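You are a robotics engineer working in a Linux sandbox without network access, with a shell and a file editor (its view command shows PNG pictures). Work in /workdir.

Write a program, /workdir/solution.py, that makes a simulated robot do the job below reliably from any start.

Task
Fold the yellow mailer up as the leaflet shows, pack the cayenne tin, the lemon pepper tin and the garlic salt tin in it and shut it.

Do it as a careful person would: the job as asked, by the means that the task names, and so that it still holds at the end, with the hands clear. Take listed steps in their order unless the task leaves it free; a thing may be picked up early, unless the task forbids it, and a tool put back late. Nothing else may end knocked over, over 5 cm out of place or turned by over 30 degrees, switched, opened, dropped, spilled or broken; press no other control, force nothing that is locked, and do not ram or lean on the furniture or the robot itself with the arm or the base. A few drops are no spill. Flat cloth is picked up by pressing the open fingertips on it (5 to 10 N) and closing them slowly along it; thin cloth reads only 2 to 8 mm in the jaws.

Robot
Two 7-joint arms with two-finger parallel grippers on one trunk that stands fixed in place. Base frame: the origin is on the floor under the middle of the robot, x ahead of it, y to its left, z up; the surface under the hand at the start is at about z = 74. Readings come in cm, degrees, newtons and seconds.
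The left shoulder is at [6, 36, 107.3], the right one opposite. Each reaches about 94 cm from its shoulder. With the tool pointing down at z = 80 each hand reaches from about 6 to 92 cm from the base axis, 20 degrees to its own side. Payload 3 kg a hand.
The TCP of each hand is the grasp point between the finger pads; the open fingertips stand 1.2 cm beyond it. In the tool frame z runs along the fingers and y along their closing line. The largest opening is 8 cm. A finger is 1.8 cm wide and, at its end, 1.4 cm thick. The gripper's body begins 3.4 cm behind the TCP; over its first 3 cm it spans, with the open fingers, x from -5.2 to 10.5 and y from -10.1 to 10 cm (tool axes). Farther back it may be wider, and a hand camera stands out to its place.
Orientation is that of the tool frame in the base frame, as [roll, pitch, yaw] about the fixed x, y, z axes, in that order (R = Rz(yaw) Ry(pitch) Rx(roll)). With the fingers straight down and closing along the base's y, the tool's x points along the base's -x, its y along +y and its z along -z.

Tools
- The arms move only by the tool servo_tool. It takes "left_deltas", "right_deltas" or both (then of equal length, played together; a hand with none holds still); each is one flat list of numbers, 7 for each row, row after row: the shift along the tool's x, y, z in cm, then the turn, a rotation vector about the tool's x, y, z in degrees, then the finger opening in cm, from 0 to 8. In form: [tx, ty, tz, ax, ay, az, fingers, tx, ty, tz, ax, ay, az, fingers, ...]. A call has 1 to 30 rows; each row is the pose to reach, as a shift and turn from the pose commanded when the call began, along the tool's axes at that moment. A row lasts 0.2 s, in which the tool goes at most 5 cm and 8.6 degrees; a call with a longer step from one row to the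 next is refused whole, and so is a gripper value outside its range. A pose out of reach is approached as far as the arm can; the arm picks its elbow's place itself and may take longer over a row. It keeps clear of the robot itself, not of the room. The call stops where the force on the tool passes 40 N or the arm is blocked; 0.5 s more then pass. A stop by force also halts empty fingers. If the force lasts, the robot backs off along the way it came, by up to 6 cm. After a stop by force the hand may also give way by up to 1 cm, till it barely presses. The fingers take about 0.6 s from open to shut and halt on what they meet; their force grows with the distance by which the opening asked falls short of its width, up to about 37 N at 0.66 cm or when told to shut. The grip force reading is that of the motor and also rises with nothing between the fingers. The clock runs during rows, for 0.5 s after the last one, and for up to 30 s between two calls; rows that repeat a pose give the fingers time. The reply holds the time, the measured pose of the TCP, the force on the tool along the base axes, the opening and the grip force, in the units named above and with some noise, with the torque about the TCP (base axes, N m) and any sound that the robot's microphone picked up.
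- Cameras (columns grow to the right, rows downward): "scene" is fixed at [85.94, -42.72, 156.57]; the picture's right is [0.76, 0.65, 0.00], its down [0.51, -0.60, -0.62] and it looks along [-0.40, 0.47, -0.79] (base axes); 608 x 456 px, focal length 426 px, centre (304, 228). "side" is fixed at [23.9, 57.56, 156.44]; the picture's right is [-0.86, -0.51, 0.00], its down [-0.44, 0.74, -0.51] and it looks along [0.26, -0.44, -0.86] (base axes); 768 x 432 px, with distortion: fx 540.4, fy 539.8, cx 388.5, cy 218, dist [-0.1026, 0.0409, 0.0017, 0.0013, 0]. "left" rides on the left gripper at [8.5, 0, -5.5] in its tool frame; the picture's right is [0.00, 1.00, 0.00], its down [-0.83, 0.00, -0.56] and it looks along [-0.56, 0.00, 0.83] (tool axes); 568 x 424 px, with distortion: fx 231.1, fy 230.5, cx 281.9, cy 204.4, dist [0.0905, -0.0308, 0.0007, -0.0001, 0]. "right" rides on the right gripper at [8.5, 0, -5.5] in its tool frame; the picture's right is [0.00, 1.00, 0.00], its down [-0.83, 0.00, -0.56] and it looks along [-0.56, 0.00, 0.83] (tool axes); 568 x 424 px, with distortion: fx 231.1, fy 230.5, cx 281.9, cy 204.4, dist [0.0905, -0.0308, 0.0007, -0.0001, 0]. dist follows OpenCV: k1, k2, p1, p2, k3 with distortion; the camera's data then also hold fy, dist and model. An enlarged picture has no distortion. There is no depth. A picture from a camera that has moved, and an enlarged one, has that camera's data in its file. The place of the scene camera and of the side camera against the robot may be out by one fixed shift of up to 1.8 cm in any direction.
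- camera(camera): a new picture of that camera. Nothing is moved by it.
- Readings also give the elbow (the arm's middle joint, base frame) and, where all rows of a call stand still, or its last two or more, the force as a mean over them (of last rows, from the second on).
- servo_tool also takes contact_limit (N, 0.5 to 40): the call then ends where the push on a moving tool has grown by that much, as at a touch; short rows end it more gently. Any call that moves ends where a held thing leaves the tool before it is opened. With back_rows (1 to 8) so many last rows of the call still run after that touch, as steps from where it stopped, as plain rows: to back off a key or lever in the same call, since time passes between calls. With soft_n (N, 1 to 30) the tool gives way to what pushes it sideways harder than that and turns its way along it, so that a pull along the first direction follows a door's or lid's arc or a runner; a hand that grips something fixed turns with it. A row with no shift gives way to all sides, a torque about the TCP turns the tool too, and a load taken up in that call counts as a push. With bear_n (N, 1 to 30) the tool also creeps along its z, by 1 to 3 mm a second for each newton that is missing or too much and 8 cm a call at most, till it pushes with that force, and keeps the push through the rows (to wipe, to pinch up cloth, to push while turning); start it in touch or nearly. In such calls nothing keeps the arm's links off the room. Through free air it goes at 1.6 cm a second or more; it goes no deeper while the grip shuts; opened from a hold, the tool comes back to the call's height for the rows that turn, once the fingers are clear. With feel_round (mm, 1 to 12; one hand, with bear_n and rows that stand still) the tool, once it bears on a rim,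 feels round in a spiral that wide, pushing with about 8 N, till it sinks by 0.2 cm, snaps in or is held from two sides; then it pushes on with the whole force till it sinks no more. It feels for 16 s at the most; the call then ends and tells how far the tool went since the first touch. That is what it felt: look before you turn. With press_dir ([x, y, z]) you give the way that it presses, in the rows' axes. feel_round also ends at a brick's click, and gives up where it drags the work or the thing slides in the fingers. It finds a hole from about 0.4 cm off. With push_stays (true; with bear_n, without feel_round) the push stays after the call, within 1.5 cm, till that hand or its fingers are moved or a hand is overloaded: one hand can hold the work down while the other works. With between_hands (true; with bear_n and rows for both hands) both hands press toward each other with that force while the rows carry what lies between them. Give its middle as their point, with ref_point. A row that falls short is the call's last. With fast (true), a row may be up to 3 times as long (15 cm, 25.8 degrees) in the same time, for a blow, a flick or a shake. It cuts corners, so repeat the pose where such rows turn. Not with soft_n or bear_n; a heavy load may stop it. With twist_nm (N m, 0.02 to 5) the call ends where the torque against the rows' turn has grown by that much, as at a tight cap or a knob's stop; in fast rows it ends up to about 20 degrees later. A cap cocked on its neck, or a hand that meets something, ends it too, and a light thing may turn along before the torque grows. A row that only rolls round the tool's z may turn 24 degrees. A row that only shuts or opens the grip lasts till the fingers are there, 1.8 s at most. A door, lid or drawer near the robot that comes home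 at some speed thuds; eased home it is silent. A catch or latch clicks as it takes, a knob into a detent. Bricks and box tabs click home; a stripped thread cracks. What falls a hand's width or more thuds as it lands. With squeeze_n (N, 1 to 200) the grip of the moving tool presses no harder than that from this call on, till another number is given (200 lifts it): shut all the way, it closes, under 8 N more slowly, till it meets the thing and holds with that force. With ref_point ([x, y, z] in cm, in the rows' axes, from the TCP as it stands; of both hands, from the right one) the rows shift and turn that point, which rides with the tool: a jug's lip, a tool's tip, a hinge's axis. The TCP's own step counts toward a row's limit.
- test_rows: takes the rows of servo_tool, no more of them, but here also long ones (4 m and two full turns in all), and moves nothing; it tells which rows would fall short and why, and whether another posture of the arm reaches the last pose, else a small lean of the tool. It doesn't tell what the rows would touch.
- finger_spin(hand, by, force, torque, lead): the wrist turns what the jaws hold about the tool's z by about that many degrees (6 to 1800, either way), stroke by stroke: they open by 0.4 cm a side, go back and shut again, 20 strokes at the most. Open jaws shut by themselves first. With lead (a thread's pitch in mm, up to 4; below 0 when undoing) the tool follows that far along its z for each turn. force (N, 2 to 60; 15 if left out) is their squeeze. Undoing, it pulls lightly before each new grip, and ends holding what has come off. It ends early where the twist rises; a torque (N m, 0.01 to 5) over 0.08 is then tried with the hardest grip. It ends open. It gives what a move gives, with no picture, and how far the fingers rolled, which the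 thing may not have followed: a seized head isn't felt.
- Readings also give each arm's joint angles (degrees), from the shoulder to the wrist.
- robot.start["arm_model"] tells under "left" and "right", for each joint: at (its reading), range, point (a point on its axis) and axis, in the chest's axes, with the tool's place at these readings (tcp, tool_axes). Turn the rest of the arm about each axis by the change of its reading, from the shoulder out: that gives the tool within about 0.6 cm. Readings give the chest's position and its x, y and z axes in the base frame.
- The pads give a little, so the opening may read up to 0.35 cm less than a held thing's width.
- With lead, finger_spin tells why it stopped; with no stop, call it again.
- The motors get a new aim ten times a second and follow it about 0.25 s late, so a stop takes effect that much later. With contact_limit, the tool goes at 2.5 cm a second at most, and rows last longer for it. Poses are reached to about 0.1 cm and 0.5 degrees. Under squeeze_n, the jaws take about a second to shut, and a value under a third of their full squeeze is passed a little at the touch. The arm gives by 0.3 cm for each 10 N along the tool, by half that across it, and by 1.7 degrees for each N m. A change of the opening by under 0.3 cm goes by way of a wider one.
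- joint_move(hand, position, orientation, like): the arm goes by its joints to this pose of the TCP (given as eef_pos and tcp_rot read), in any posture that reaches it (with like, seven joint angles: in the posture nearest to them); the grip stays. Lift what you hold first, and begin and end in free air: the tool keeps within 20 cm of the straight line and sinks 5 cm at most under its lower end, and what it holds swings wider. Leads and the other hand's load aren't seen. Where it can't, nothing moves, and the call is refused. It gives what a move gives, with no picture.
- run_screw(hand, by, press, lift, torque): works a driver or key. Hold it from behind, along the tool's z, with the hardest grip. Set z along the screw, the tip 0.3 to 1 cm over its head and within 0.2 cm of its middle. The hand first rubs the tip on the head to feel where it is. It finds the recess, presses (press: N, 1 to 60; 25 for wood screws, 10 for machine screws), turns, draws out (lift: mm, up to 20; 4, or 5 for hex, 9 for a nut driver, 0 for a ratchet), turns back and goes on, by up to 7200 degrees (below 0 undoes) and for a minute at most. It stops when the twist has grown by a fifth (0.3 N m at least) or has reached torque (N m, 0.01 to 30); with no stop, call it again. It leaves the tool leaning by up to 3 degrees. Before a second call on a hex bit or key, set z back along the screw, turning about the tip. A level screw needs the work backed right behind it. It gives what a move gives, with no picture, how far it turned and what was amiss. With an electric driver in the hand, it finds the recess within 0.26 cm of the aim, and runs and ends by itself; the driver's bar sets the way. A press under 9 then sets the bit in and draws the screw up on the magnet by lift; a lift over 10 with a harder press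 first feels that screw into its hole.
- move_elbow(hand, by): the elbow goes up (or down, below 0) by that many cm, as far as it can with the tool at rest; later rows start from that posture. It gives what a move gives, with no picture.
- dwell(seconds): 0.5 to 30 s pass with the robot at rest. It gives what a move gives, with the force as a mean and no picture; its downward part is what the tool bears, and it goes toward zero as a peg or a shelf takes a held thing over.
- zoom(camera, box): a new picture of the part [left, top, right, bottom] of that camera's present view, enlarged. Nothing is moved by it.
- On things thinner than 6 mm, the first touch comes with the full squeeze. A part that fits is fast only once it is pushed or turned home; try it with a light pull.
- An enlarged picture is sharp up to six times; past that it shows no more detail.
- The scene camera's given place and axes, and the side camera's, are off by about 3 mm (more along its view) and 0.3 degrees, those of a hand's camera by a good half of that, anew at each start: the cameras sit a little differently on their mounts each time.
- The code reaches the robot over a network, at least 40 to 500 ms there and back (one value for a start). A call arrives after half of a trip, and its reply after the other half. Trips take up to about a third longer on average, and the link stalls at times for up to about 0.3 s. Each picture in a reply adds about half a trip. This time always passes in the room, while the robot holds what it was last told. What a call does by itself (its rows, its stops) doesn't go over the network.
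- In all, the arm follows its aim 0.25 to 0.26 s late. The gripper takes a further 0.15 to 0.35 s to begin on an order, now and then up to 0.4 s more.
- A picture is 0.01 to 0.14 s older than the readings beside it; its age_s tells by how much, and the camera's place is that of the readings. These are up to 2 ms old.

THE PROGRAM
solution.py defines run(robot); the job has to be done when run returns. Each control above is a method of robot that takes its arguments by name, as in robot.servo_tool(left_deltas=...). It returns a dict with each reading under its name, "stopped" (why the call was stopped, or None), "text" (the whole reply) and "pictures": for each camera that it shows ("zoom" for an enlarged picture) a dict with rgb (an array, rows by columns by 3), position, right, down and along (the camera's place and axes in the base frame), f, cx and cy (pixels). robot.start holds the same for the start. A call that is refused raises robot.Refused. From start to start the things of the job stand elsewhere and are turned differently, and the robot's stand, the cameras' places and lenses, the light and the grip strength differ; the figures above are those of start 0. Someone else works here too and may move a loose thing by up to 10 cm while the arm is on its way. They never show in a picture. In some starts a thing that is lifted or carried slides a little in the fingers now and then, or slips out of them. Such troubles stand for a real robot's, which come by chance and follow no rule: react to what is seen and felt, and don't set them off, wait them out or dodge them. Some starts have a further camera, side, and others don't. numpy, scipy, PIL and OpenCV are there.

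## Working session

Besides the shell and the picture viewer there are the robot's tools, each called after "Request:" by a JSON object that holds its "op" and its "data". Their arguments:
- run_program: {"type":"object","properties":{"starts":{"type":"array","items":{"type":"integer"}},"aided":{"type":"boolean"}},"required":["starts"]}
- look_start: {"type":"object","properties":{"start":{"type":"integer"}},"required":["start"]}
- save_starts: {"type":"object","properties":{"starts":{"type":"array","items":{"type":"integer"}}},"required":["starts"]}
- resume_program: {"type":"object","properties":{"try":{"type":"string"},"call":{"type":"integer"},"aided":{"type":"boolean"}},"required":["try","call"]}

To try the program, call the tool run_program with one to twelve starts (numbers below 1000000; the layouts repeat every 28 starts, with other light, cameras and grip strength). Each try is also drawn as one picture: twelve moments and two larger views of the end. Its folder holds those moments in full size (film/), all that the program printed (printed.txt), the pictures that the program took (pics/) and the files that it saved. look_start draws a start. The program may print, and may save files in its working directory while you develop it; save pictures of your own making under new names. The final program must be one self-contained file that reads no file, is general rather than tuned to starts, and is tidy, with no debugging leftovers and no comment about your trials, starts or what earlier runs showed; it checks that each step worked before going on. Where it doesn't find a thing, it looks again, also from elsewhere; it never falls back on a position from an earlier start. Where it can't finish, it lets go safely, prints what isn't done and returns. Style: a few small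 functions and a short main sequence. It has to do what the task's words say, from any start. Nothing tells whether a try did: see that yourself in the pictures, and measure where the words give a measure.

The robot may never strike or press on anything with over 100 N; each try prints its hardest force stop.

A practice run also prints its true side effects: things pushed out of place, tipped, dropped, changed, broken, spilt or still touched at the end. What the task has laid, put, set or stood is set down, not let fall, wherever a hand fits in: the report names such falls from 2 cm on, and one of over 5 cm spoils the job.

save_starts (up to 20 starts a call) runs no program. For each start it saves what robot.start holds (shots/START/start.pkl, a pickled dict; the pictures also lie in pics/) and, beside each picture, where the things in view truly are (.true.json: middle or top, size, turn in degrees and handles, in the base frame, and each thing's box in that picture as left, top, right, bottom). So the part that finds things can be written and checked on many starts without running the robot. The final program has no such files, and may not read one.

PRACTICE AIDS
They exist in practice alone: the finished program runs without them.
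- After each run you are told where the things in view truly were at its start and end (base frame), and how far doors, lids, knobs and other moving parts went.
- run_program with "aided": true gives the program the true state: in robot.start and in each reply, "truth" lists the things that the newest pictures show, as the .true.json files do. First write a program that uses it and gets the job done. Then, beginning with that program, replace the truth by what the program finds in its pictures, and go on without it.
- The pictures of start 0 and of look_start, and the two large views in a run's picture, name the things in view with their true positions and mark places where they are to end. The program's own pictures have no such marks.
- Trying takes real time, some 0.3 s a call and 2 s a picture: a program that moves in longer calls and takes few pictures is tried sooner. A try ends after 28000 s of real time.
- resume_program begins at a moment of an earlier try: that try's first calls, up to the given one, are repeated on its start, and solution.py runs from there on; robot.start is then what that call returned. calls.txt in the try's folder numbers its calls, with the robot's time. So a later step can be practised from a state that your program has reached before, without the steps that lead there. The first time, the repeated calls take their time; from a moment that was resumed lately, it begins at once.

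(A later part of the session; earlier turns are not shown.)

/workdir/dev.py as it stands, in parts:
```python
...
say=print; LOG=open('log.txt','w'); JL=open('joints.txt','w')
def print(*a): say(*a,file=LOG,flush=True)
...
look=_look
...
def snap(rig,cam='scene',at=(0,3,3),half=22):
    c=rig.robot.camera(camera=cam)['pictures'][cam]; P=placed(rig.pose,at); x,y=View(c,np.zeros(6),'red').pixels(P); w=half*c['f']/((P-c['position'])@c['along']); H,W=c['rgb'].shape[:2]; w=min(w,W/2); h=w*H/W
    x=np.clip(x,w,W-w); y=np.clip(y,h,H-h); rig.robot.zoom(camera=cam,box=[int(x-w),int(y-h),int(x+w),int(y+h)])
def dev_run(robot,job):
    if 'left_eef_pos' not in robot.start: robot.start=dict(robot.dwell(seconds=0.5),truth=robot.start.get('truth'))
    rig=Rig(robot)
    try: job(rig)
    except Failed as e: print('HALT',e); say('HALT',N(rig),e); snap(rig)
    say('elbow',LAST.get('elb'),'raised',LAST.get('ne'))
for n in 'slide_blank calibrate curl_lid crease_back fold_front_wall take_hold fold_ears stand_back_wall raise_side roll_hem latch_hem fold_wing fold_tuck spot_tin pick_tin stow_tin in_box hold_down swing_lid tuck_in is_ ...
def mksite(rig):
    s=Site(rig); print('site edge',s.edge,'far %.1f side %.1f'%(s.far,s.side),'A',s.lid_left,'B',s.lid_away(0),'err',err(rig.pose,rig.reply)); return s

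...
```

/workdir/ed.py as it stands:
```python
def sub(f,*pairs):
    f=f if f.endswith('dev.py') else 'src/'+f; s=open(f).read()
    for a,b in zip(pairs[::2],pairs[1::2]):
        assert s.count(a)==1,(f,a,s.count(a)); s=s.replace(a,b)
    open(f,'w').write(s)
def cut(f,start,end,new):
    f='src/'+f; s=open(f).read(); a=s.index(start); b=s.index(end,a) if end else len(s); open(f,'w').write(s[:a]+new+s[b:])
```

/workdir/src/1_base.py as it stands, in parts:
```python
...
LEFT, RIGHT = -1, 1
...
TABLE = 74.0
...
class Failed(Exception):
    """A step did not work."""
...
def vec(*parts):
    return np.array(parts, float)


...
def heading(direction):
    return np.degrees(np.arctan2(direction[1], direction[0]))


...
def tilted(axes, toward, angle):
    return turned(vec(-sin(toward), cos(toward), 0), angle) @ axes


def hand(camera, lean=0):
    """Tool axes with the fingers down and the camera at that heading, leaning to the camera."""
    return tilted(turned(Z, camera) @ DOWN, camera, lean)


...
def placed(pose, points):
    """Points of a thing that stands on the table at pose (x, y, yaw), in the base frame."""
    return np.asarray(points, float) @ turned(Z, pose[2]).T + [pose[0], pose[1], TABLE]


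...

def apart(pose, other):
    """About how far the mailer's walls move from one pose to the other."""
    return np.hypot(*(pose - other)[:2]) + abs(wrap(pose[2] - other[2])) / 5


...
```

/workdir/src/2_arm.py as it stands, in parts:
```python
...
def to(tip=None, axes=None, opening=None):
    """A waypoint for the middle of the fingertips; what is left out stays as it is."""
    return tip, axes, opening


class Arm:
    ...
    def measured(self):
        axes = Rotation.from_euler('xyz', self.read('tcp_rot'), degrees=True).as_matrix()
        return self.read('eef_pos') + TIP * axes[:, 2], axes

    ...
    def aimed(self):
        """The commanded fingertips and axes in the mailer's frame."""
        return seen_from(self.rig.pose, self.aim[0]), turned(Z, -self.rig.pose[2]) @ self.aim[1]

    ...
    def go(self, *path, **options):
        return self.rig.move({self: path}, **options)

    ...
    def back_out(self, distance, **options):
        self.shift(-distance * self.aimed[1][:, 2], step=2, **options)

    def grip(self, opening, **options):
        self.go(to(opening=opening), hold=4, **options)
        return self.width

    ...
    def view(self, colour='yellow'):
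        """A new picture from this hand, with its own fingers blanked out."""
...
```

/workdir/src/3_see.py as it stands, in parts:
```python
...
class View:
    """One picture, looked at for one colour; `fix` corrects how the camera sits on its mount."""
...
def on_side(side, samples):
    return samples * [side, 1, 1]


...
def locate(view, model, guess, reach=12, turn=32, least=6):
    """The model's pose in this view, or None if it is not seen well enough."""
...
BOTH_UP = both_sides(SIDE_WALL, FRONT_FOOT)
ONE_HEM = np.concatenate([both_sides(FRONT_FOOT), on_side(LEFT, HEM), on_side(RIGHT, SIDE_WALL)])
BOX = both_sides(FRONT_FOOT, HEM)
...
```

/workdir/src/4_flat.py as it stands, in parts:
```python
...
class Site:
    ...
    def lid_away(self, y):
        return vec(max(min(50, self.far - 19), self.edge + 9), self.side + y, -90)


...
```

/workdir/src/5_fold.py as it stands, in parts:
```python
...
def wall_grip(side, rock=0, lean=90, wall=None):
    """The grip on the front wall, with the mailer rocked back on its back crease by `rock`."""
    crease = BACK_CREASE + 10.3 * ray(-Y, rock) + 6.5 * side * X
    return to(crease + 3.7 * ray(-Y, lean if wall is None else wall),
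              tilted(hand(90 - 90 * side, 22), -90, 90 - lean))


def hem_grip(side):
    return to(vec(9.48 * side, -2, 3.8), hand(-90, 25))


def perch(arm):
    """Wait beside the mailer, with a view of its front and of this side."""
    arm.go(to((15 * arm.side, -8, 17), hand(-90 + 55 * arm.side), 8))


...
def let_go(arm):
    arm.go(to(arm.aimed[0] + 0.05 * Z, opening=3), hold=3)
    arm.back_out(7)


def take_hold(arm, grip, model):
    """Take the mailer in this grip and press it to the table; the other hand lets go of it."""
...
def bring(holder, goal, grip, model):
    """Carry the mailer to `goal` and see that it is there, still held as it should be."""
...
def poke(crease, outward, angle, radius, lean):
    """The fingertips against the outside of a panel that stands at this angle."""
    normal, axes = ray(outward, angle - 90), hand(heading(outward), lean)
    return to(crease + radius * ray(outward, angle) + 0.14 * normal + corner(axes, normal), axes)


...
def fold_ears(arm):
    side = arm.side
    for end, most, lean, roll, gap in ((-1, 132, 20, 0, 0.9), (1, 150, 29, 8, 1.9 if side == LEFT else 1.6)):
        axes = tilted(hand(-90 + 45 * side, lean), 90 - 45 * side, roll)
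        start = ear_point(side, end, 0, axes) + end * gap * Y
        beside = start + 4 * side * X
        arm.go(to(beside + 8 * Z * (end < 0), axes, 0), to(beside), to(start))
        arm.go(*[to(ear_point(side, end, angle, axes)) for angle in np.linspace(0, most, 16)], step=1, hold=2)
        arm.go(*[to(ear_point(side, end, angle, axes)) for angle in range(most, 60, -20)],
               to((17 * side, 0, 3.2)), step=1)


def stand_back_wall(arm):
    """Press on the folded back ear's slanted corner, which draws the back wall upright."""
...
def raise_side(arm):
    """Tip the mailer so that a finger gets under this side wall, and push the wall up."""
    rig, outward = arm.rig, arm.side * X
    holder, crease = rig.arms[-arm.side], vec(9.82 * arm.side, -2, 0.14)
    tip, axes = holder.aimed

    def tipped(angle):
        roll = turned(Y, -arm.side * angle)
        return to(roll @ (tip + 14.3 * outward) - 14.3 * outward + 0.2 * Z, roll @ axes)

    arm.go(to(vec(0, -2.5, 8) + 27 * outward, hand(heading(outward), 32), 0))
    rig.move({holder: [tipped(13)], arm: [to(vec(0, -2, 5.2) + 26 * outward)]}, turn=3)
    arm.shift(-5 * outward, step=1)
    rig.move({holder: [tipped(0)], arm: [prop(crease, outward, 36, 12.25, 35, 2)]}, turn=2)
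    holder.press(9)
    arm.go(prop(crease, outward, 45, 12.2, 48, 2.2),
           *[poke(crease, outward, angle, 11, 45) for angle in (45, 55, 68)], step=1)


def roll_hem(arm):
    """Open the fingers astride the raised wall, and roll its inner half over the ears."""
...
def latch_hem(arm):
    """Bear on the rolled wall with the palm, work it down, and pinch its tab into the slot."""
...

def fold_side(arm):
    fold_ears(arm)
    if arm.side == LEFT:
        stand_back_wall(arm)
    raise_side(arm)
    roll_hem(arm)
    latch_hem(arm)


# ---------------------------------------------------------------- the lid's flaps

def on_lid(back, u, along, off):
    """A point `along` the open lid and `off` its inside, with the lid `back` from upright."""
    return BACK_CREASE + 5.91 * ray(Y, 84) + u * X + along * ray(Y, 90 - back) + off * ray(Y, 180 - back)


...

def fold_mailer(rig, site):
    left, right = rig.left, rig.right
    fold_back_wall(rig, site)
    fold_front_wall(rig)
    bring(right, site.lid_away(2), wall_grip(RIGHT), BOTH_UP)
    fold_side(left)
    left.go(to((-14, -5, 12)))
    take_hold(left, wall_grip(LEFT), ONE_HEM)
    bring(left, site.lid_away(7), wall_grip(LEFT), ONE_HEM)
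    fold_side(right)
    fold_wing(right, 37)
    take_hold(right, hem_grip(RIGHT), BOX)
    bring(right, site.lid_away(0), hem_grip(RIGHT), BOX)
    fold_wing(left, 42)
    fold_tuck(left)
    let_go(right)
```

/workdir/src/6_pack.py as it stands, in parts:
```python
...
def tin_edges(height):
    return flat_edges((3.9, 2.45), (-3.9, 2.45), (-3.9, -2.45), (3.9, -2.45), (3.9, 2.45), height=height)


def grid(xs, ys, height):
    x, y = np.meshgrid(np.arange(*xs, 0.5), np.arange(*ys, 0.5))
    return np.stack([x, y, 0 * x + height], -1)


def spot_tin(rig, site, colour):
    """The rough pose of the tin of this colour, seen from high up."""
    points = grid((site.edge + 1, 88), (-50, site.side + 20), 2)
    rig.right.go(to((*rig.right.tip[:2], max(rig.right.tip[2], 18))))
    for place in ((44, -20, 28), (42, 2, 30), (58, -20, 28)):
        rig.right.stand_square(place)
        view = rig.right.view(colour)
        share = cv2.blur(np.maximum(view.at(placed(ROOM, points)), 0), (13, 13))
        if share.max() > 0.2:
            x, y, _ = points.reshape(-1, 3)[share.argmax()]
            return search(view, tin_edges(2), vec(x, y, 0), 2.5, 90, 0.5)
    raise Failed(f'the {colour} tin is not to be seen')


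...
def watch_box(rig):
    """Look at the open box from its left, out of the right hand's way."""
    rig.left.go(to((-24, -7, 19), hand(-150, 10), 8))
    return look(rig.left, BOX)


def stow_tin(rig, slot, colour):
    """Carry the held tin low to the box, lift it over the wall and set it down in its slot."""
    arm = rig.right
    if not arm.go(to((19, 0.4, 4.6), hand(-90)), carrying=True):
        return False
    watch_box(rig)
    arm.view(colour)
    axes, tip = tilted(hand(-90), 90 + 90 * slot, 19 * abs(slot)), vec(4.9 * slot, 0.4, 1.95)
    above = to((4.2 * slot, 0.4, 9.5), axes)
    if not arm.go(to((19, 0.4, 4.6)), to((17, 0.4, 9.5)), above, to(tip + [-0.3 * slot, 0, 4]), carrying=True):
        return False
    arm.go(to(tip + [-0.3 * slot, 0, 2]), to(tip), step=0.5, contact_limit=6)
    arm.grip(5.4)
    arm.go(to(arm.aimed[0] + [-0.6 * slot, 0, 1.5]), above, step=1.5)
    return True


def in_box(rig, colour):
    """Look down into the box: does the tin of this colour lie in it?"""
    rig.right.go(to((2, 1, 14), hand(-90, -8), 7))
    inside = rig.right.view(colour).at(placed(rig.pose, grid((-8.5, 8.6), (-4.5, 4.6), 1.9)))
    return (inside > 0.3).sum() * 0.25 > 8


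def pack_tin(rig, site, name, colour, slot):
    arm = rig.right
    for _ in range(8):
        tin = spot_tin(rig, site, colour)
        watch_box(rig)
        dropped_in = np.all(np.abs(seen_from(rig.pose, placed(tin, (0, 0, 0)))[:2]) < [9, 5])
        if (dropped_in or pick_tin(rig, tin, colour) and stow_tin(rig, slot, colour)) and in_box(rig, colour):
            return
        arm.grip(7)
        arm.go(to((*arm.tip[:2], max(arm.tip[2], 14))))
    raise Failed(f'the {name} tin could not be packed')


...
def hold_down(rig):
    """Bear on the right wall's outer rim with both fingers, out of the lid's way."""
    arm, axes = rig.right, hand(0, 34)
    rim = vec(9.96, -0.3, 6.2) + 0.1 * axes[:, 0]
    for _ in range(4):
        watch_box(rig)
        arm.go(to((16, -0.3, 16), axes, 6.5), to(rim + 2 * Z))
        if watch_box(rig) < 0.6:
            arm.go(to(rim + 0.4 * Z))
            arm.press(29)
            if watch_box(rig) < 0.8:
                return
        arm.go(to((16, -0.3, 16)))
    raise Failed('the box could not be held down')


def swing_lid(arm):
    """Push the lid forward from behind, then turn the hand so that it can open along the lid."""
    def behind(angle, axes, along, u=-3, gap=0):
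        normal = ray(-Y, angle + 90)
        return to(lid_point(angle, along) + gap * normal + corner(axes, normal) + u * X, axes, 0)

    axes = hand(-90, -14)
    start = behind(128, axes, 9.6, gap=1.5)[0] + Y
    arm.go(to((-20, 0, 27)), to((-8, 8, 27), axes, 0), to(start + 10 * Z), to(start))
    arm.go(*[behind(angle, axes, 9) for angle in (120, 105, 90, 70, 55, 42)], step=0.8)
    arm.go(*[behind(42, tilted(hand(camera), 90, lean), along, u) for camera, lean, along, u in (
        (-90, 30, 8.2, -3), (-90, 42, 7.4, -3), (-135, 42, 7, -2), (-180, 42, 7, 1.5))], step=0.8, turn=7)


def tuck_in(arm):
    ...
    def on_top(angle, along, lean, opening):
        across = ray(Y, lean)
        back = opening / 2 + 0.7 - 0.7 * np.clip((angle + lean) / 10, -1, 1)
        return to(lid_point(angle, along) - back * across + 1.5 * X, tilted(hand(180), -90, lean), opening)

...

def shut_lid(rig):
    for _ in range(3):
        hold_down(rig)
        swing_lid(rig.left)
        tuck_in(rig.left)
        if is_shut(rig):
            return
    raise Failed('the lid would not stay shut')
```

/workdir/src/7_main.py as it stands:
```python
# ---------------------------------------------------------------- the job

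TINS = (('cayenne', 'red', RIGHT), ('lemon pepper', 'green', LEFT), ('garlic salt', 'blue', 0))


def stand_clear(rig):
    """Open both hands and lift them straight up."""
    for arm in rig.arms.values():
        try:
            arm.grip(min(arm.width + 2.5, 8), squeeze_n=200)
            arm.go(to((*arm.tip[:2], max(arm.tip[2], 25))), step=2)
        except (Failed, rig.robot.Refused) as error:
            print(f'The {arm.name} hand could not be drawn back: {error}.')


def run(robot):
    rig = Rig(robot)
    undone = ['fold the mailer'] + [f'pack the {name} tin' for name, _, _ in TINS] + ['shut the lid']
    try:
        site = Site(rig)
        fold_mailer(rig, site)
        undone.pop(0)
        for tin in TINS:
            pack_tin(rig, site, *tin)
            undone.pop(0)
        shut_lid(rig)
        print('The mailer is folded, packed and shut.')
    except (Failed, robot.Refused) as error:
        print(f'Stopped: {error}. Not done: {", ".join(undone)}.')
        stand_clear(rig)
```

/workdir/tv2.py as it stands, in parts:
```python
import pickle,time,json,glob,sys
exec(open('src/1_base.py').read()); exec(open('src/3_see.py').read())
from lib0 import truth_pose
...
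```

View /workdir/pics/a.jpg

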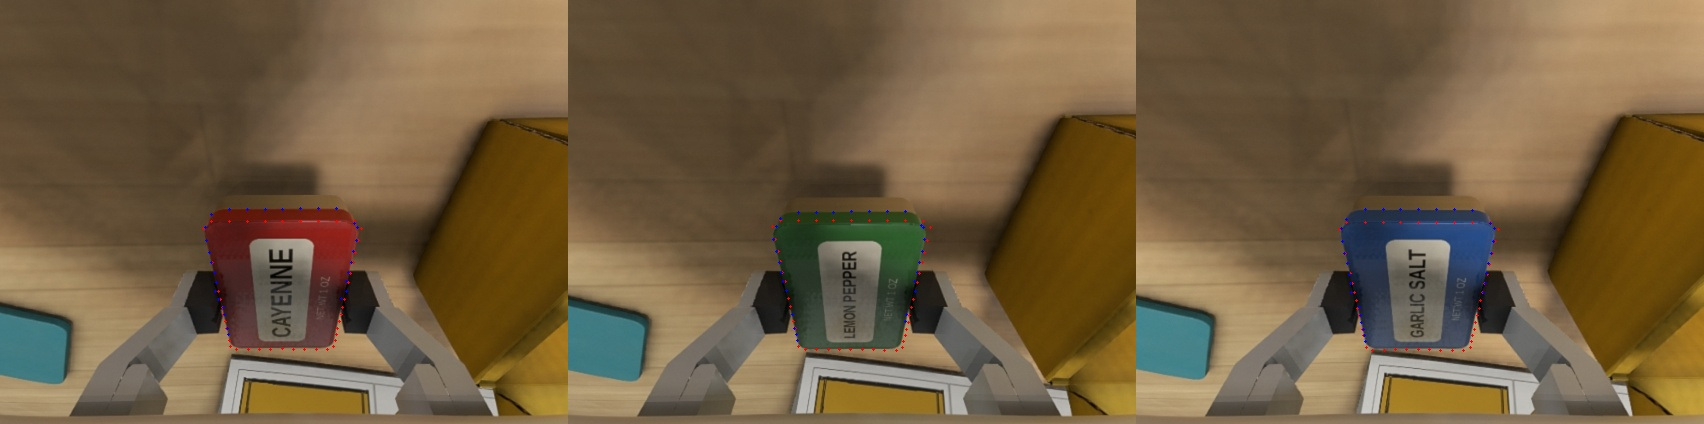

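```bash
cd /workdir; python3 - <<'E'
from ed import *
sub('5_fold.py',"tilted(hand(90 - 90 * side, 22), -90, 90 - lean))","tilted(hand(90 - 90 * side, 24), -90, 90 - lean))",
"((-1, 132, 20, 0, 0.9),","((-1, 144, 20, 0, 0.9),",
'''    """Tip the mailer so that a finger gets under this side wall, and push the wall up."""''',
'''    """Tip the mailer so that a finger gets under this side wall, push it up, and see that it rose."""''',
'''           *[poke(crease, outward, angle, 11, 45) for angle in (45, 55, 68)], step=1)
''','''           *[poke(crease, outward, angle, 11, 45) for angle in (45, 55, 68)], step=1)
    return arm.view().at(placed(rig.pose, on_side(arm.side, grid((14.5, 17), (-4, 4), 0.3)))).mean() < 0.3
''')
cut('5_fold.py','def fold_side(arm):','# ---------------------------------------------------------------- the lid','''def fold_side(arm, model):
    for _ in range(3):
        fold_ears(arm)
        if arm.side == LEFT:
            stand_back_wall(arm)
        if raise_side(arm):
            roll_hem(arm)
            latch_hem(arm)
            return
        arm.back_out(6)
        perch(arm)
        look(arm, model)
    raise Failed(f'the {arm.name} side wall would not rise')


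''')
sub('5_fold.py',"fold_side(left)","fold_side(left, BOTH_UP)","fold_side(right)","fold_side(right, ONE_HEM)",
'''    take_hold(right, hem_grip(RIGHT), BOX)
    bring(right, site.lid_away(0), hem_grip(RIGHT), BOX)
''','''    fetch_box(rig, site)
''','''def fold_mailer(rig, site):''','''def fetch_box(rig, site):
    """Take the box by its right wall and bring it to where it is packed."""
    take_hold(rig.right, hem_grip(RIGHT), BOX)
    bring(rig.right, site.lid_away(0), hem_grip(RIGHT), BOX)


def fold_mailer(rig, site):''')
cut('6_pack.py','def grid(xs','def spot_tin','')
sub('1_base.py','def apart(pose, other):','''def grid(xs, ys, height):
    x, y = np.meshgrid(np.arange(*xs, 0.5), np.arange(*ys, 0.5))
    return np.stack([x, y, 0 * x + height], -1)


def apart(pose, other):''')
cut('6_pack.py','def stow_tin','def in_box','''def keep_box_in_place(rig, site):
    watch_box(rig)
    if apart(rig.pose, site.lid_away(0)) > 3.5:
        fetch_box(rig, site)
        let_go(rig.right)
        watch_box(rig)


def slid_by(arm, colour):
    """How far the held tin has slid towards the camera, which sees the foot of its lid's near end."""
    tip, axes = arm.measured()
    held = vec(*tip[:2], heading(axes[:, 0]))
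    seen = locate(arm.view(colour), tin_edges(tip[2] - TABLE + 0.9), held, reach=3, turn=0, least=2)
    return 0 if seen is None else np.clip((seen - held)[:2] @ axes[:2, 0] - 0.4, -1.5, 1.5)


def stow_tin(rig, slot, colour):
    """Carry the held tin low to the box, lift it over the wall and set it down in its slot."""
    arm = rig.right
    if not arm.go(to((19, 0.4, 4.6), hand(-90)), carrying=True):
        return False
    watch_box(rig)
    v = 0.4 + slid_by(arm, colour)
    axes, tip = tilted(hand(-90), 90 + 90 * slot, 19 * abs(slot)), vec(5 * slot, v, 1.95)
    above = to((4.2 * slot, v, 9.5), axes)
    if not arm.go(to((19, v, 4.6)), to((17, v, 9.5)), above, to(tip + [-0.3 * slot, 0, 4]), carrying=True):
        return False
    arm.go(to(tip + [-0.3 * slot, 0, 2]), to(tip), step=0.5, contact_limit=6)
    arm.grip(5.4)
    arm.go(to(arm.aimed[0] + [-0.6 * slot, 0, 1.5]), above, step=1.5)
    return True


''')
sub('6_pack.py','''        tin = spot_tin(rig, site, colour)
        watch_box(rig)
''','''        keep_box_in_place(rig, site)
        tin = spot_tin(rig, site, colour)
''',"arm, axes = rig.right, hand(0, 34)","arm, axes = rig.right, hand(0, 43)",
"def behind(angle, axes, along, u=-3, gap=0):","def behind(angle, axes, along, u=-4, gap=0):",
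"(-90, 30, 8.2, -3), (-90, 42, 7.4, -3), (-135, 42, 7, -2), (-180, 42, 7, 1.5))]","(-90, 30, 8.2, -4), (-90, 42, 7.4, -4), (-135, 42, 7, -3), (-180, 42, 7, -1))]",
"- back * across + 1.5 * X,","- back * across - X,",
'''def shut_lid(rig):
    for _ in range(3):
''','''def shut_lid(rig, site):
    keep_box_in_place(rig, site)
    for _ in range(3):
''')
sub('7_main.py',"shut_lid(rig)","shut_lid(rig, site)")
sub('dev.py',"spot_tin pick_tin","slid_by spot_tin pick_tin")
E
cat > full.txt <<'E'
def job(rig):
    site=mksite(rig); fold_mailer(rig,site)
    for t in TINS: pack_tin(rig,site,*t)
    shut_lid(rig,site); snap(rig); say('DONE',rig.reply['time'])
def run(robot): dev_run(robot,job)
E
cat > exp.txt <<'E'
def now(rig,name):
    return next((t['now'] for t in rig.reply.get('truth') or [] if t['name']=='yellow mailer '+name),None)
def fold_wing(arm, back):
    def at(u, along, off, back=back):
        return to(on_lid(back, u * arm.side, along, off), hand(-90 + 70 * arm.side, 40), 0)
    nm=arm.name+' lid wing'
    for limit in (53,60,66,72):
        arm.go(at(19, 5, 2), at(17.5, 4.2, -2), at(14.2, 4.2, -2))
        arm.go(at(13.5, 4.2, 1), at(12.3, 4.3, 3.5), at(10, 4.5, 5), at(7.5, 4.5, 4.4), at(6, 4.5, 2.2), at(5.5, 4.5, 1.3), step=0.8)
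        for pushed in (45, 53, 60, 66, 72):
            arm.go(at(5.5, 4.5, 1.3, pushed), step=0.4); F=np.linalg.norm(arm.force)
            if F > 10 or pushed>=limit: break
        a=(now(arm.rig,nm),now(arm.rig,'lid'),now(arm.rig,'back wall'))
        arm.go(at(6, 4.5, 2.6, pushed - 6), at(7.5, 4.5, 4.4, 50), at(12, 5, 5, 45), at(17, 6, 5), step=1.2)
        w=now(arm.rig,nm); print('WING',arm.name,pushed,'F%.1f'%F,a,'rest',w,now(arm.rig,'lid'))
        if w is not None and w>=92.5: break
rs0=raise_side
def raise_side(arm):
    r=rs0(arm); V=View(LAST['r']['pictures'][arm.name],arm.fix,'yellow'); print('   flat',V.at(placed(arm.rig.pose, on_side(arm.side, grid((14.5, 17), (-4, 4), 0.3)))).mean()); return r
E
cat exp.txt full.txt | ./mk.sh dev
```

```text
(no output)
```

Request:
{"op": "run_program", "data": {"starts": [40,47,55,28,53,57,59,60,62,66,69,74], "aided": true}}

```text
start 40: the program ran to its end; ended at 781 s after 411 calls; force stops 2, the hardest at 40 N; side effects: none; picture: runs/096_start40/film.png
truly, at the start (base frame, cm): yellow mailer middle [50.3, 18.9, 74.1], turned -89.0 degrees; cayenne tin middle [80.7, -22.1, 75.6], turned 90.0 degrees; yellow mailer inside top [50.7, 18.9, 74.3], turned -89.0 degrees; lemon pepper tin middle [72.2, -21.7, 75.6], turned 85.0 degrees; garlic salt tin middle [63.7, -21.2, 75.6], turned 91.0 degrees; yellow mailer front wall middle [42.3, 18.7, 74.1], turned to 0.0 degrees (shut 90.0, open 0.0); yellow mailer left outer wall middle [50.1, 31.7, 74.1], turned to -0.0 degrees (shut 90.0, open 0.0); yellow mailer left front ear middle [42.2, 30.5, 74.1], turned to -0.0 degrees (shut 90.0, open 0.0); yellow mailer back wall middle [58.5, 19.0, 74.1], turned to -0.0 degrees (shut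 90.0, open 0.0); yellow mailer left wall top middle [50.1, 35.0, 74.1], turned to -0.0 degrees (shut 90.0, open 0.0); yellow mailer left back ear middle [58.1, 30.8, 74.1], turned to 0.0 degrees (shut 90.0, open 0.0); yellow mailer right front ear middle [42.6, 7.0, 74.1], turned to -0.0 degrees (shut 90.0, open 0.0); yellow mailer right outer wall middle [50.6, 6.1, 74.1], turned to -0.0 degrees (shut 90.0, open 0.0); yellow mailer left inner wall middle [50.0, 38.2, 74.1], turned to -0.0 degrees (shut 90.0, open 0.0); yellow mailer right back ear middle [58.5, 7.3, 74.1], turned to 0.0 degrees (shut 90.0, open 0.0); yellow mailer lid middle [66.4, 19.2, 74.1], turned to -0.0 degrees (shut 90.0, open 0.0)
truly, at the end (base frame, cm): yellow mailer middle [51.3, 23.4, 74.1], turned -93.0 degrees; cayenne tin middle [51.1, 18.0, 75.1], turned -2.0 degrees; yellow mailer inside top [51.7, 23.4, 74.3], turned -93.0 degrees; lemon pepper tin middle [52.0, 28.6, 75.1], turned -2.0 degrees; garlic salt tin middle [51.7, 23.2, 75.1], turned -2.0 degrees; yellow mailer left lid wing middle [51.4, 31.8, 81.3], turned to 97.8 degrees (shut 90.0, open 0.0); yellow mailer left wall top middle [51.8, 32.9, 80.1], turned to 83.9 degrees (shut 90.0, open 0.0); yellow mailer right lid wing middle [50.6, 15.0, 81.3], turned to 95.5 degrees (shut 90.0, open 0.0); yellow mailer right wall top middle [50.9, 13.9, 80.1], turned to 86.8 degrees (shut 90.0, open 0.0); yellow mailer left front ear middle [48.5, 33.1, 77.2], turned to 89.4 degrees (shut 90.0, open 0.0); yellow mailer right front ear middle [47.6, 14.1, 77.2], turned to 89.4 degrees (shut 90.0, open 0.0); yellow mailer left outer wall middle [51.8, 33.3, 77.1], turned to 89.6 degrees (shut 90.0, open 0.0); yellow mailer right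 outer wall middle [50.8, 13.6, 77.1], turned to 89.5 degrees (shut 90.0, open 0.0); yellow mailer left inner wall middle [51.7, 32.6, 77.3], turned to 95.4 degrees (shut 90.0, open 0.0); yellow mailer right inner wall middle [50.9, 14.3, 77.2], turned to 92.5 degrees (shut 90.0, open 0.0); yellow mailer right back ear middle [53.7, 13.8, 76.9], turned to 89.5 degrees (shut 90.0, open 0.0)
truly, parts that move: yellow mailer front wall turns from 90 (shut) to 0 (open) degrees: 0 at the start, 0 to 96.7 on the way, 83.1 at the end; yellow mailer left outer wall turns from 90 (shut) to 0 (open) degrees: -0 at the start, -0.2 to 90.7 on the way, 89.6 at the end; yellow mailer left front ear turns from 90 (shut) to 0 (open) degrees: -0 at the start, -0 to 170.9 on the way, 89.4 at the end; yellow mailer back wall turns from 90 (shut) to 0 (open) degrees: -0 at the start, -0 to 145.2 on the way, 91.1 at the end; yellow mailer left wall top turns from 90 (shut) to 0 (open) degrees: -0 at the start, -0.1 to 89.1 on the way, 83.9 at the end; yellow mailer left back ear turns from 90 (shut) to 0 (open) degrees: 0 at the start, -24.5 to 143.6 on the way, 89.5 at the end; yellow mailer right front ear turns from 90 (shut) to 0 (open) degrees: -0 at the start, -0 to 172 on the way, 89.4 at the end; yellow mailer right outer wall turns from 90 (shut) to 0 (open) degrees: -0 at the start, -0 to 90.6 on the way, 89.5 at the end
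HALT 409 the lid would not stay shut
elbow (-35.65, 'overlook') raised 7

start 47: the program crashed; ended at 486 s after 210 calls; force stops 0; side effects: none; picture: runs/096_start47/film.png
truly, at the start (base frame, cm): yellow mailer middle [36.8, 10.3, 74.1], turned -103.0 degrees; cayenne tin middle [70.5, -13.0, 75.6], turned 100.0 degrees; yellow mailer inside top [37.2, 10.2, 74.3], turned -103.0 degrees; lemon pepper tin middle [62.1, -14.0, 75.6], turned 95.0 degrees; garlic salt tin middle [53.6, -15.0, 75.6], turned 101.0 degrees; yellow mailer leaflet middle [77.4, 22.7, 87.3], turned -101.0 degrees; yellow mailer left lid wing middle [54.9, 17.3, 74.1], turned to 0.0 degrees (shut 90.0, open 0.0); yellow mailer left back ear middle [47.2, 20.0, 74.1], turned to 0.0 degrees (shut 90.0, open 0.0); yellow mailer lid middle [52.5, 6.7, 74.1], turned to -0.0 degrees (shut 90.0, open 0.0); yellow mailer tuck flap middle [59.9, 5.1, 74.1], turned to -0.0 degrees (shut 90.0, open 0.0); yellow mailer left wall top middle [40.4, 26.0, 74.1], turned to -0.0 degrees (shut 90.0, open 0.0); yellow mailer left inner wall middle [41.1, 29.1, 74.1], turned to -0.0 degrees (shut 90.0, open 0.0); yellow mailer left outer wall middle [39.7, 22.8, 74.1], turned to -0.0 degrees (shut 90.0, open 0.0); yellow mailer back wall middle [44.8, 8.5, 74.1], turned to -0.0 degrees (shut 90.0, open 0.0); small teal board middle [62.1, -14.0, 74.4], turned 97.0 degrees; yellow mailer right lid wing middle [50.1, -3.9, 74.1], turned to 0.0 degrees (shut 90.0, open 0.0)
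truly, at the end (base frame, cm): yellow mailer middle [45.7, 22.1, 74.1], turned -90.0 degrees; cayenne tin middle [70.5, -13.0, 75.6], turned 100.0 degrees; yellow mailer inside top [46.1, 22.1, 74.3], turned -90.0 degrees; lemon pepper tin middle [62.1, -14.0, 75.6], turned 95.0 degrees; garlic salt tin middle [53.6, -15.0, 75.6], turned 101.0 degrees; yellow mailer right wall top middle [45.7, 12.5, 80.1], turned to 88.4 degrees (shut 90.0, open 0.0); yellow mailer right lid wing middle [53.1, 13.6, 85.3], turned to 95.0 degrees (shut 90.0, open 0.0); yellow mailer right front ear middle [42.6, 12.5, 77.1], turned to 89.4 degrees (shut 90.0, open 0.0); yellow mailer right inner wall middle [45.7, 12.9, 77.2], turned to 90.9 degrees (shut 90.0, open 0.0); yellow mailer right outer wall middle [45.7, 12.2, 77.1], turned to 89.5 degrees (shut 90.0, open 0.0); yellow mailer right back ear middle [49.0, 12.6, 77.2], turned to 89.4 degrees (shut 90.0, open 0.0); yellow mailer front wall middle [40.3, 22.1, 77.1], turned to 85.5 degrees (shut 90.0, open 0.0); yellow mailer lid middle [54.7, 22.1, 83.9], turned to -32.4 degrees (shut 90.0, open 0.0); yellow mailer tuck flap middle [57.4, 22.1, 90.3], turned to 47.2 degrees (shut 90.0, open 0.0); yellow mailer left wall top middle [45.7, 31.6, 80.1], turned to 87.5 degrees (shut 90.0, open 0.0); yellow mailer back wall middle [51.2, 22.1, 77.1], turned to 83.4 degrees (shut 90.0, open 0.0)
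truly, parts that move: yellow mailer left lid wing turns from 90 (shut) to 0 (open) degrees: 0 at the start, -1.5 to 172 on the way, 99.2 at the end; yellow mailer left back ear turns from 90 (shut) to 0 (open) degrees: 0 at the start, -22.1 to 143.2 on the way, 89.4 at the end; yellow mailer lid turns from 90 (shut) to 0 (open) degrees: -0 at the start, -57.6 to 31.3 on the way, -32.4 at the end; yellow mailer tuck flap turns from 90 (shut) to 0 (open) degrees: -0 at the start, -0.6 to 93.1 on the way, 47.2 at the end; yellow mailer left wall top turns from 90 (shut) to 0 (open) degrees: -0 at the start, -0 to 89.8 on the way, 87.5 at the end; yellow mailer left inner wall turns from 90 (shut) to 0 (open) degrees: -0 at the start, -0 to 109.5 on the way, 91.7 at the end; yellow mailer left outer wall turns from 90 (shut) to 0 (open) degrees: -0 at the start, -0 to 90.1 on the way, 89.5 at the end; yellow mailer back wall turns from 90 (shut) to 0 (open) degrees: -0 at the start, -0 to 144.3 on the way, 83.4 at the end
Traceback (most recent call last):
  File "solution.py", line 1339, in run
    def run(robot): dev_run(robot,job)
                    ~~~~~~~^^^^^^^^^^^
  File "solution.py", line 1292, in dev_run
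    try: job(rig)
         ~~~^^^^^
  File "solution.py", line 1337, in job
    for t in TINS: pack_tin(rig,site,*t)
                   ~~~~~~~~^^^^^^^^^^^^^
  File "solution.py", line 1082, in pack_tin
    tin = spot_tin(rig, site, colour)
  File "solution.py", line 1282, in w
    try: r=f(*a,**k)
           ~^^^^^^^^
  File "solution.py", line 996, in spot_tin
    rig.right.stand_square(place)
    ~~~~~~~~~~~~~~~~~~~~~~^^^^^^^
  File "solution.py", line 226, in stand_square
    self.rig.reply = self.rig.robot.joint_move(hand=self.name, position=place.tolist(), orientation=[180, 0, 180],
                     ~~~~~~~~~~~~~~~~~~~~~~~~~^^^^^^^^^^^^^^^^^^^^^^^^^^^^^^^^^^^^^^^^^^^^^^^^^^^^^^^^^^^^^^^^^^^^
Refused: it found no way there; nothing moved

start 55: the program ran to its end; ended at 675 s after 343 calls; force stops 0; side effects: none; picture: runs/096_start55/film.png
truly, at the start (base frame, cm): yellow mailer middle [50.4, 28.4, 74.1], turned -40.0 degrees; cayenne tin middle [67.2, -27.3, 75.6], turned 14.0 degrees; yellow mailer inside top [50.6, 28.7, 74.3], turned -40.0 degrees; lemon pepper tin middle [65.5, -19.0, 75.6], turned 9.0 degrees; garlic salt tin middle [63.8, -10.7, 75.6], turned 15.0 degrees; yellow mailer back wall middle [55.6, 34.6, 74.1], turned to -0.0 degrees (shut 90.0, open 0.0); yellow mailer left back ear middle [46.6, 42.1, 74.1], turned to 0.0 degrees (shut 90.0, open 0.0); yellow mailer left outer wall middle [40.6, 36.7, 74.1], turned to -0.0 degrees (shut 90.0, open 0.0); yellow mailer lid middle [60.8, 40.6, 74.1], turned to -0.0 degrees (shut 90.0, open 0.0); yellow mailer front wall middle [45.2, 22.2, 74.1], turned to 0.0 degrees (shut 90.0, open 0.0); yellow mailer right back ear middle [64.5, 26.9, 74.1],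 turned to 0.0 degrees (shut 90.0, open 0.0); yellow mailer left wall top middle [38.1, 38.8, 74.1], turned to -0.0 degrees (shut 90.0, open 0.0); yellow mailer left lid wing middle [52.5, 47.7, 74.1], turned to 0.0 degrees (shut 90.0, open 0.0); yellow mailer right outer wall middle [60.1, 20.1, 74.1], turned to -0.0 degrees (shut 90.0, open 0.0); yellow mailer left front ear middle [36.3, 29.9, 74.1], turned to -0.0 degrees (shut 90.0, open 0.0); yellow mailer right lid wing middle [69.0, 33.6, 74.1], turned to 0.0 degrees (shut 90.0, open 0.0)
truly, at the end (base frame, cm): yellow mailer middle [48.5, 22.5, 74.1], turned -88.0 degrees; cayenne tin middle [49.2, 17.3, 75.1], turned 3.0 degrees; yellow mailer inside top [48.9, 22.5, 74.3], turned -88.0 degrees; yellow mailer left wall top middle [48.1, 32.0, 80.1], turned to 85.2 degrees (shut 90.0, open 0.0); yellow mailer right wall top middle [48.9, 12.9, 80.1], turned to 87.4 degrees (shut 90.0, open 0.0); yellow mailer left front ear middle [44.9, 31.8, 77.2], turned to 89.4 degrees (shut 90.0, open 0.0); yellow mailer right front ear middle [45.7, 12.8, 77.2], turned to 89.4 degrees (shut 90.0, open 0.0); yellow mailer left outer wall middle [48.1, 32.3, 77.1], turned to 89.5 degrees (shut 90.0, open 0.0); yellow mailer right outer wall middle [49.0, 12.6, 77.1], turned to 89.5 degrees (shut 90.0, open 0.0); yellow mailer left inner wall middle [48.2, 31.6, 77.2], turned to 94.1 degrees (shut 90.0, open 0.0); yellow mailer right inner wall middle [48.9, 13.3, 77.2], turned to 91.9 degrees (shut 90.0, open 0.0); yellow mailer left lid wing middle [48.3, 30.9, 77.7], turned to 97.6 degrees (shut 90.0, open 0.0); yellow mailer right lid wing middle [49.0, 13.9, 77.7], turned to 94.5 degrees (shut 90.0, open 0.0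); yellow mailer right back ear middle [51.8, 13.1, 76.9], turned to 89.5 degrees (shut 90.0, open 0.0); yellow mailer left back ear middle [51.0, 32.1, 76.9], turned to 89.5 degrees (shut 90.0, open 0.0); yellow mailer lid middle [48.6, 22.5, 79.8], turned to 91.3 degrees (shut 90.0, open 0.0)
truly, parts that move: yellow mailer back wall turns from 90 (shut) to 0 (open) degrees: -0 at the start, -0 to 144.4 on the way, 91.3 at the end; yellow mailer left back ear turns from 90 (shut) to 0 (open) degrees: 0 at the start, -22.3 to 143.9 on the way, 89.5 at the end; yellow mailer left outer wall turns from 90 (shut) to 0 (open) degrees: -0 at the start, -0 to 90.4 on the way, 89.5 at the end; yellow mailer lid turns from 90 (shut) to 0 (open) degrees: -0 at the start, -58 to 91.3 on the way, 91.3 at the end; yellow mailer front wall turns from 90 (shut) to 0 (open) degrees: 0 at the start, 0 to 96.6 on the way, 83.1 at the end; yellow mailer right back ear turns from 90 (shut) to 0 (open) degrees: 0 at the start, -22.3 to 142.9 on the way, 89.5 at the end; yellow mailer left wall top turns from 90 (shut) to 0 (open) degrees: -0 at the start, -0 to 90.1 on the way, 85.2 at the end; yellow mailer left lid wing turns from 90 (shut) to 0 (open) degrees: 0 at the start, -1.5 to 172 on the way, 97.6 at the end
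DONE 673.4
elbow (-37.89, 'overlook') raised 10

start 28: the program ran to its end; ended at 717 s after 333 calls; force stops 0; side effects: none; picture: runs/096_start28/film.png
truly, at the start (base frame, cm): yellow mailer middle [40.9, 18.7, 74.1], turned -118.0 degrees; cayenne tin middle [62.7, -19.7, 75.6], turned 156.0 degrees; yellow mailer inside top [41.3, 18.5, 74.3], turned -118.0 degrees; lemon pepper tin middle [58.8, -27.3, 75.6], turned 151.0 degrees; garlic salt tin middle [54.9, -34.8, 75.6], turned 157.0 degrees; yellow mailer left back ear middle [53.4, 25.4, 74.1], turned to 0.0 degrees (shut 90.0, open 0.0); yellow mailer left lid wing middle [60.2, 20.9, 74.1], turned to 0.0 degrees (shut 90.0, open 0.0); yellow mailer back wall middle [48.1, 15.0, 74.1], turned to -0.0 degrees (shut 90.0, open 0.0); yellow mailer left outer wall middle [46.9, 30.1, 74.1], turned to -0.0 degrees (shut 90.0, open 0.0); yellow mailer lid middle [55.1, 11.3, 74.1], turned to -0.0 degrees (shut 90.0, open 0.0); yellow mailer left wall top middle [48.4, 33.0, 74.1], turned to -0.0 degrees (shut 90.0, open 0.0); yellow mailer left inner wall middle [49.9, 35.8, 74.1], turned to -0.0 degrees (shut 90.0, open 0.0); small teal board middle [58.8, -27.3, 74.4], turned 153.0 degrees; yellow mailer leaflet middle [79.9, 16.9, 87.3], turned -103.0 degrees; yellow mailer tuck flap middle [61.8, 7.7, 74.1], turned to -0.0 degrees (shut 90.0, open 0.0); yellow mailer left front ear middle [39.3, 32.8, 74.1], turned to -0.0 degrees (shut 90.0, open 0.0)
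truly, at the end (base frame, cm): yellow mailer middle [49.5, 22.1, 74.1], turned -88.0 degrees; cayenne tin middle [50.0, 16.9, 75.1], turned -178.0 degrees; yellow mailer inside top [49.9, 22.2, 74.3], turned -88.0 degrees; lemon pepper tin middle [49.7, 27.6, 75.1], turned -178.0 degrees; garlic salt tin middle [49.9, 22.1, 75.1], turned -178.0 degrees; yellow mailer left wall top middle [49.2, 31.7, 80.1], turned to 85.9 degrees (shut 90.0, open 0.0); yellow mailer right wall top middle [49.7, 12.6, 80.1], turned to 87.7 degrees (shut 90.0, open 0.0); yellow mailer left front ear middle [45.9, 31.6, 77.2], turned to 89.4 degrees (shut 90.0, open 0.0); yellow mailer left outer wall middle [49.2, 32.0, 77.1], turned to 89.5 degrees (shut 90.0, open 0.0); yellow mailer right front ear middle [46.5, 12.5, 77.2], turned to 89.4 degrees (shut 90.0, open 0.0); yellow mailer left inner wall middle [49.2, 31.3, 77.2], turned to 93.4 degrees (shut 90.0, open 0.0); yellow mailer left lid wing middle [49.3, 30.7, 77.7], turned to 93.6 degrees (shut 90.0, open 0.0); yellow mailer right outer wall middle [49.7, 12.3, 77.1], turned to 89.5 degrees (shut 90.0, open 0.0); yellow mailer right inner wall middle [49.7, 13.0, 77.2], turned to 91.6 degrees (shut 90.0, open 0.0); yellow mailer right lid wing middle [49.8, 13.7, 77.8], turned to 96.0 degrees (shut 90.0, open 0.0); yellow mailer left back ear middle [52.0, 31.7, 76.9], turned to 89.5 degrees (shut 90.0, open 0.0)
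truly, parts that move: yellow mailer left back ear turns from 90 (shut) to 0 (open) degrees: 0 at the start, -24.2 to 143 on the way, 89.5 at the end; yellow mailer left lid wing turns from 90 (shut) to 0 (open) degrees: 0 at the start, 0 to 171.5 on the way, 93.6 at the end; yellow mailer back wall turns from 90 (shut) to 0 (open) degrees: -0 at the start, -0.1 to 145.1 on the way, 91.3 at the end; yellow mailer left outer wall turns from 90 (shut) to 0 (open) degrees: -0 at the start, -0 to 90.7 on the way, 89.5 at the end; yellow mailer lid turns from 90 (shut) to 0 (open) degrees: -0 at the start, -55.6 to 90.6 on the way, 90.5 at the end; yellow mailer left wall top turns from 90 (shut) to 0 (open) degrees: -0 at the start, -0.1 to 89.4 on the way, 85.9 at the end; yellow mailer left inner wall turns from 90 (shut) to 0 (open) degrees: -0 at the start, -0 to 110.1 on the way, 93.4 at the end; yellow mailer tuck flap turns from 90 (shut) to 0 (open) degrees: -0 at the start, -0.7 to 112.6 on the way, 88.8 at the end
DONE 713.9
elbow (-37.14, 'overlook') raised 10

start 53: the program ran to its end; ended at 843 s after 432 calls; force stops 2, the hardest at 40 N; side effects: none; picture: runs/096_start53/film.png
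truly, at the start (base frame, cm): yellow mailer middle [46.4, 14.6, 74.1], turned 26.0 degrees; cayenne tin middle [61.2, -24.6, 75.6], turned 12.0 degrees; yellow mailer inside top [46.2, 15.0, 74.3], turned 26.0 degrees; lemon pepper tin middle [59.9, -16.2, 75.6], turned 7.0 degrees; garlic salt tin middle [58.6, -7.8, 75.6], turned 13.0 degrees; yellow mailer right outer wall middle [57.9, 20.2, 74.1], turned to -0.0 degrees (shut 90.0, open 0.0); yellow mailer right wall top middle [60.8, 21.6, 74.1], turned to -0.0 degrees (shut 90.0, open 0.0); yellow mailer right back ear middle [53.5, 26.9, 74.1], turned to 0.0 degrees (shut 90.0, open 0.0); yellow mailer right front ear middle [60.4, 12.6, 74.1], turned to -0.0 degrees (shut 90.0, open 0.0); yellow mailer right inner wall middle [63.7, 23.0, 74.1], turned to -0.0 degrees (shut 90.0, open 0.0); yellow mailer back wall middle [42.8, 21.9, 74.1], turned to -0.0 degrees (shut 90.0, open 0.0); yellow mailer front wall middle [49.9, 7.3, 74.1], turned to 0.0 degrees (shut 90.0, open 0.0); small teal board middle [59.9, -16.2, 74.4], turned 9.0 degrees; yellow mailer leaflet middle [79.1, 22.8, 87.3], turned -93.0 degrees; yellow mailer right lid wing middle [49.1, 33.8, 74.1], turned to 0.0 degrees (shut 90.0, open 0.0); yellow mailer lid middle [39.4, 29.0, 74.1], turned to -0.0 degrees (shut 90.0, open 0.0)
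truly, at the end (base frame, cm): yellow mailer middle [51.5, 24.7, 74.1], turned -90.0 degrees; cayenne tin middle [51.2, 19.6, 75.1], turned 0.0 degrees; lemon pepper tin middle [50.9, 30.2, 75.1], turned 1.0 degrees; garlic salt tin middle [51.1, 24.5, 75.1], turned 0.0 degrees; yellow mailer left lid wing middle [51.2, 33.3, 81.4], turned to 93.4 degrees (shut 90.0, open 0.0); yellow mailer left wall top middle [51.4, 34.2, 80.1], turned to 85.5 degrees (shut 90.0, open 0.0); yellow mailer right lid wing middle [51.3, 16.3, 81.4], turned to 99.3 degrees (shut 90.0, open 0.0); yellow mailer right wall top middle [51.6, 15.2, 80.1], turned to 86.1 degrees (shut 90.0, open 0.0); yellow mailer left front ear middle [48.2, 34.2, 77.2], turned to 89.5 degrees (shut 90.0, open 0.0); yellow mailer left outer wall middle [51.4, 34.5, 77.1], turned to 89.5 degrees (shut 90.0, open 0.0); yellow mailer left inner wall middle [51.4, 33.8, 77.2], turned to 93.8 degrees (shut 90.0, open 0.0); yellow mailer right front ear middle [48.3, 15.2, 77.2], turned to 89.7 degrees (shut 90.0, open 0.0); yellow mailer right outer wall middle [51.6, 14.8, 77.1], turned to 89.5 degrees (shut 90.0, open 0.0); yellow mailer right inner wall middle [51.6, 15.5, 77.2], turned to 93.2 degrees (shut 90.0, open 0.0); yellow mailer left back ear middle [54.3, 34.2, 76.9], turned to 89.5 degrees (shut 90.0, open 0.0); yellow mailer right back ear middle [54.4, 15.2, 76.9], turned to 89.5 degrees (shut 90.0, open 0.0)
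truly, parts that move: yellow mailer right outer wall turns from 90 (shut) to 0 (open) degrees: -0 at the start, -0 to 90.5 on the way, 89.5 at the end; yellow mailer right wall top turns from 90 (shut) to 0 (open) degrees: -0 at the start, -0 to 93 on the way, 86.1 at the end; yellow mailer right back ear turns from 90 (shut) to 0 (open) degrees: 0 at the start, -20.8 to 143.1 on the way, 89.5 at the end; yellow mailer right front ear turns from 90 (shut) to 0 (open) degrees: -0 at the start, -0 to 172 on the way, 89.7 at the end; yellow mailer right inner wall turns from 90 (shut) to 0 (open) degrees: -0 at the start, -0 to 109.1 on the way, 93.2 at the end; yellow mailer back wall turns from 90 (shut) to 0 (open) degrees: -0 at the start, -0 to 143.9 on the way, 91.3 at the end; yellow mailer front wall turns from 90 (shut) to 0 (open) degrees: 0 at the start, 0 to 97 on the way, 83 at the end; yellow mailer right lid wing turns from 90 (shut) to 0 (open) degrees: 0 at the start, 0 to 172 on the way, 99.3 at the end
HALT 430 the lid would not stay shut
elbow (-38.23, 'overlook') raised 9

start 57: the program ran to its end; ended at 739 s after 380 calls; force stops 0; side effects: none; picture: runs/096_start57/film.png
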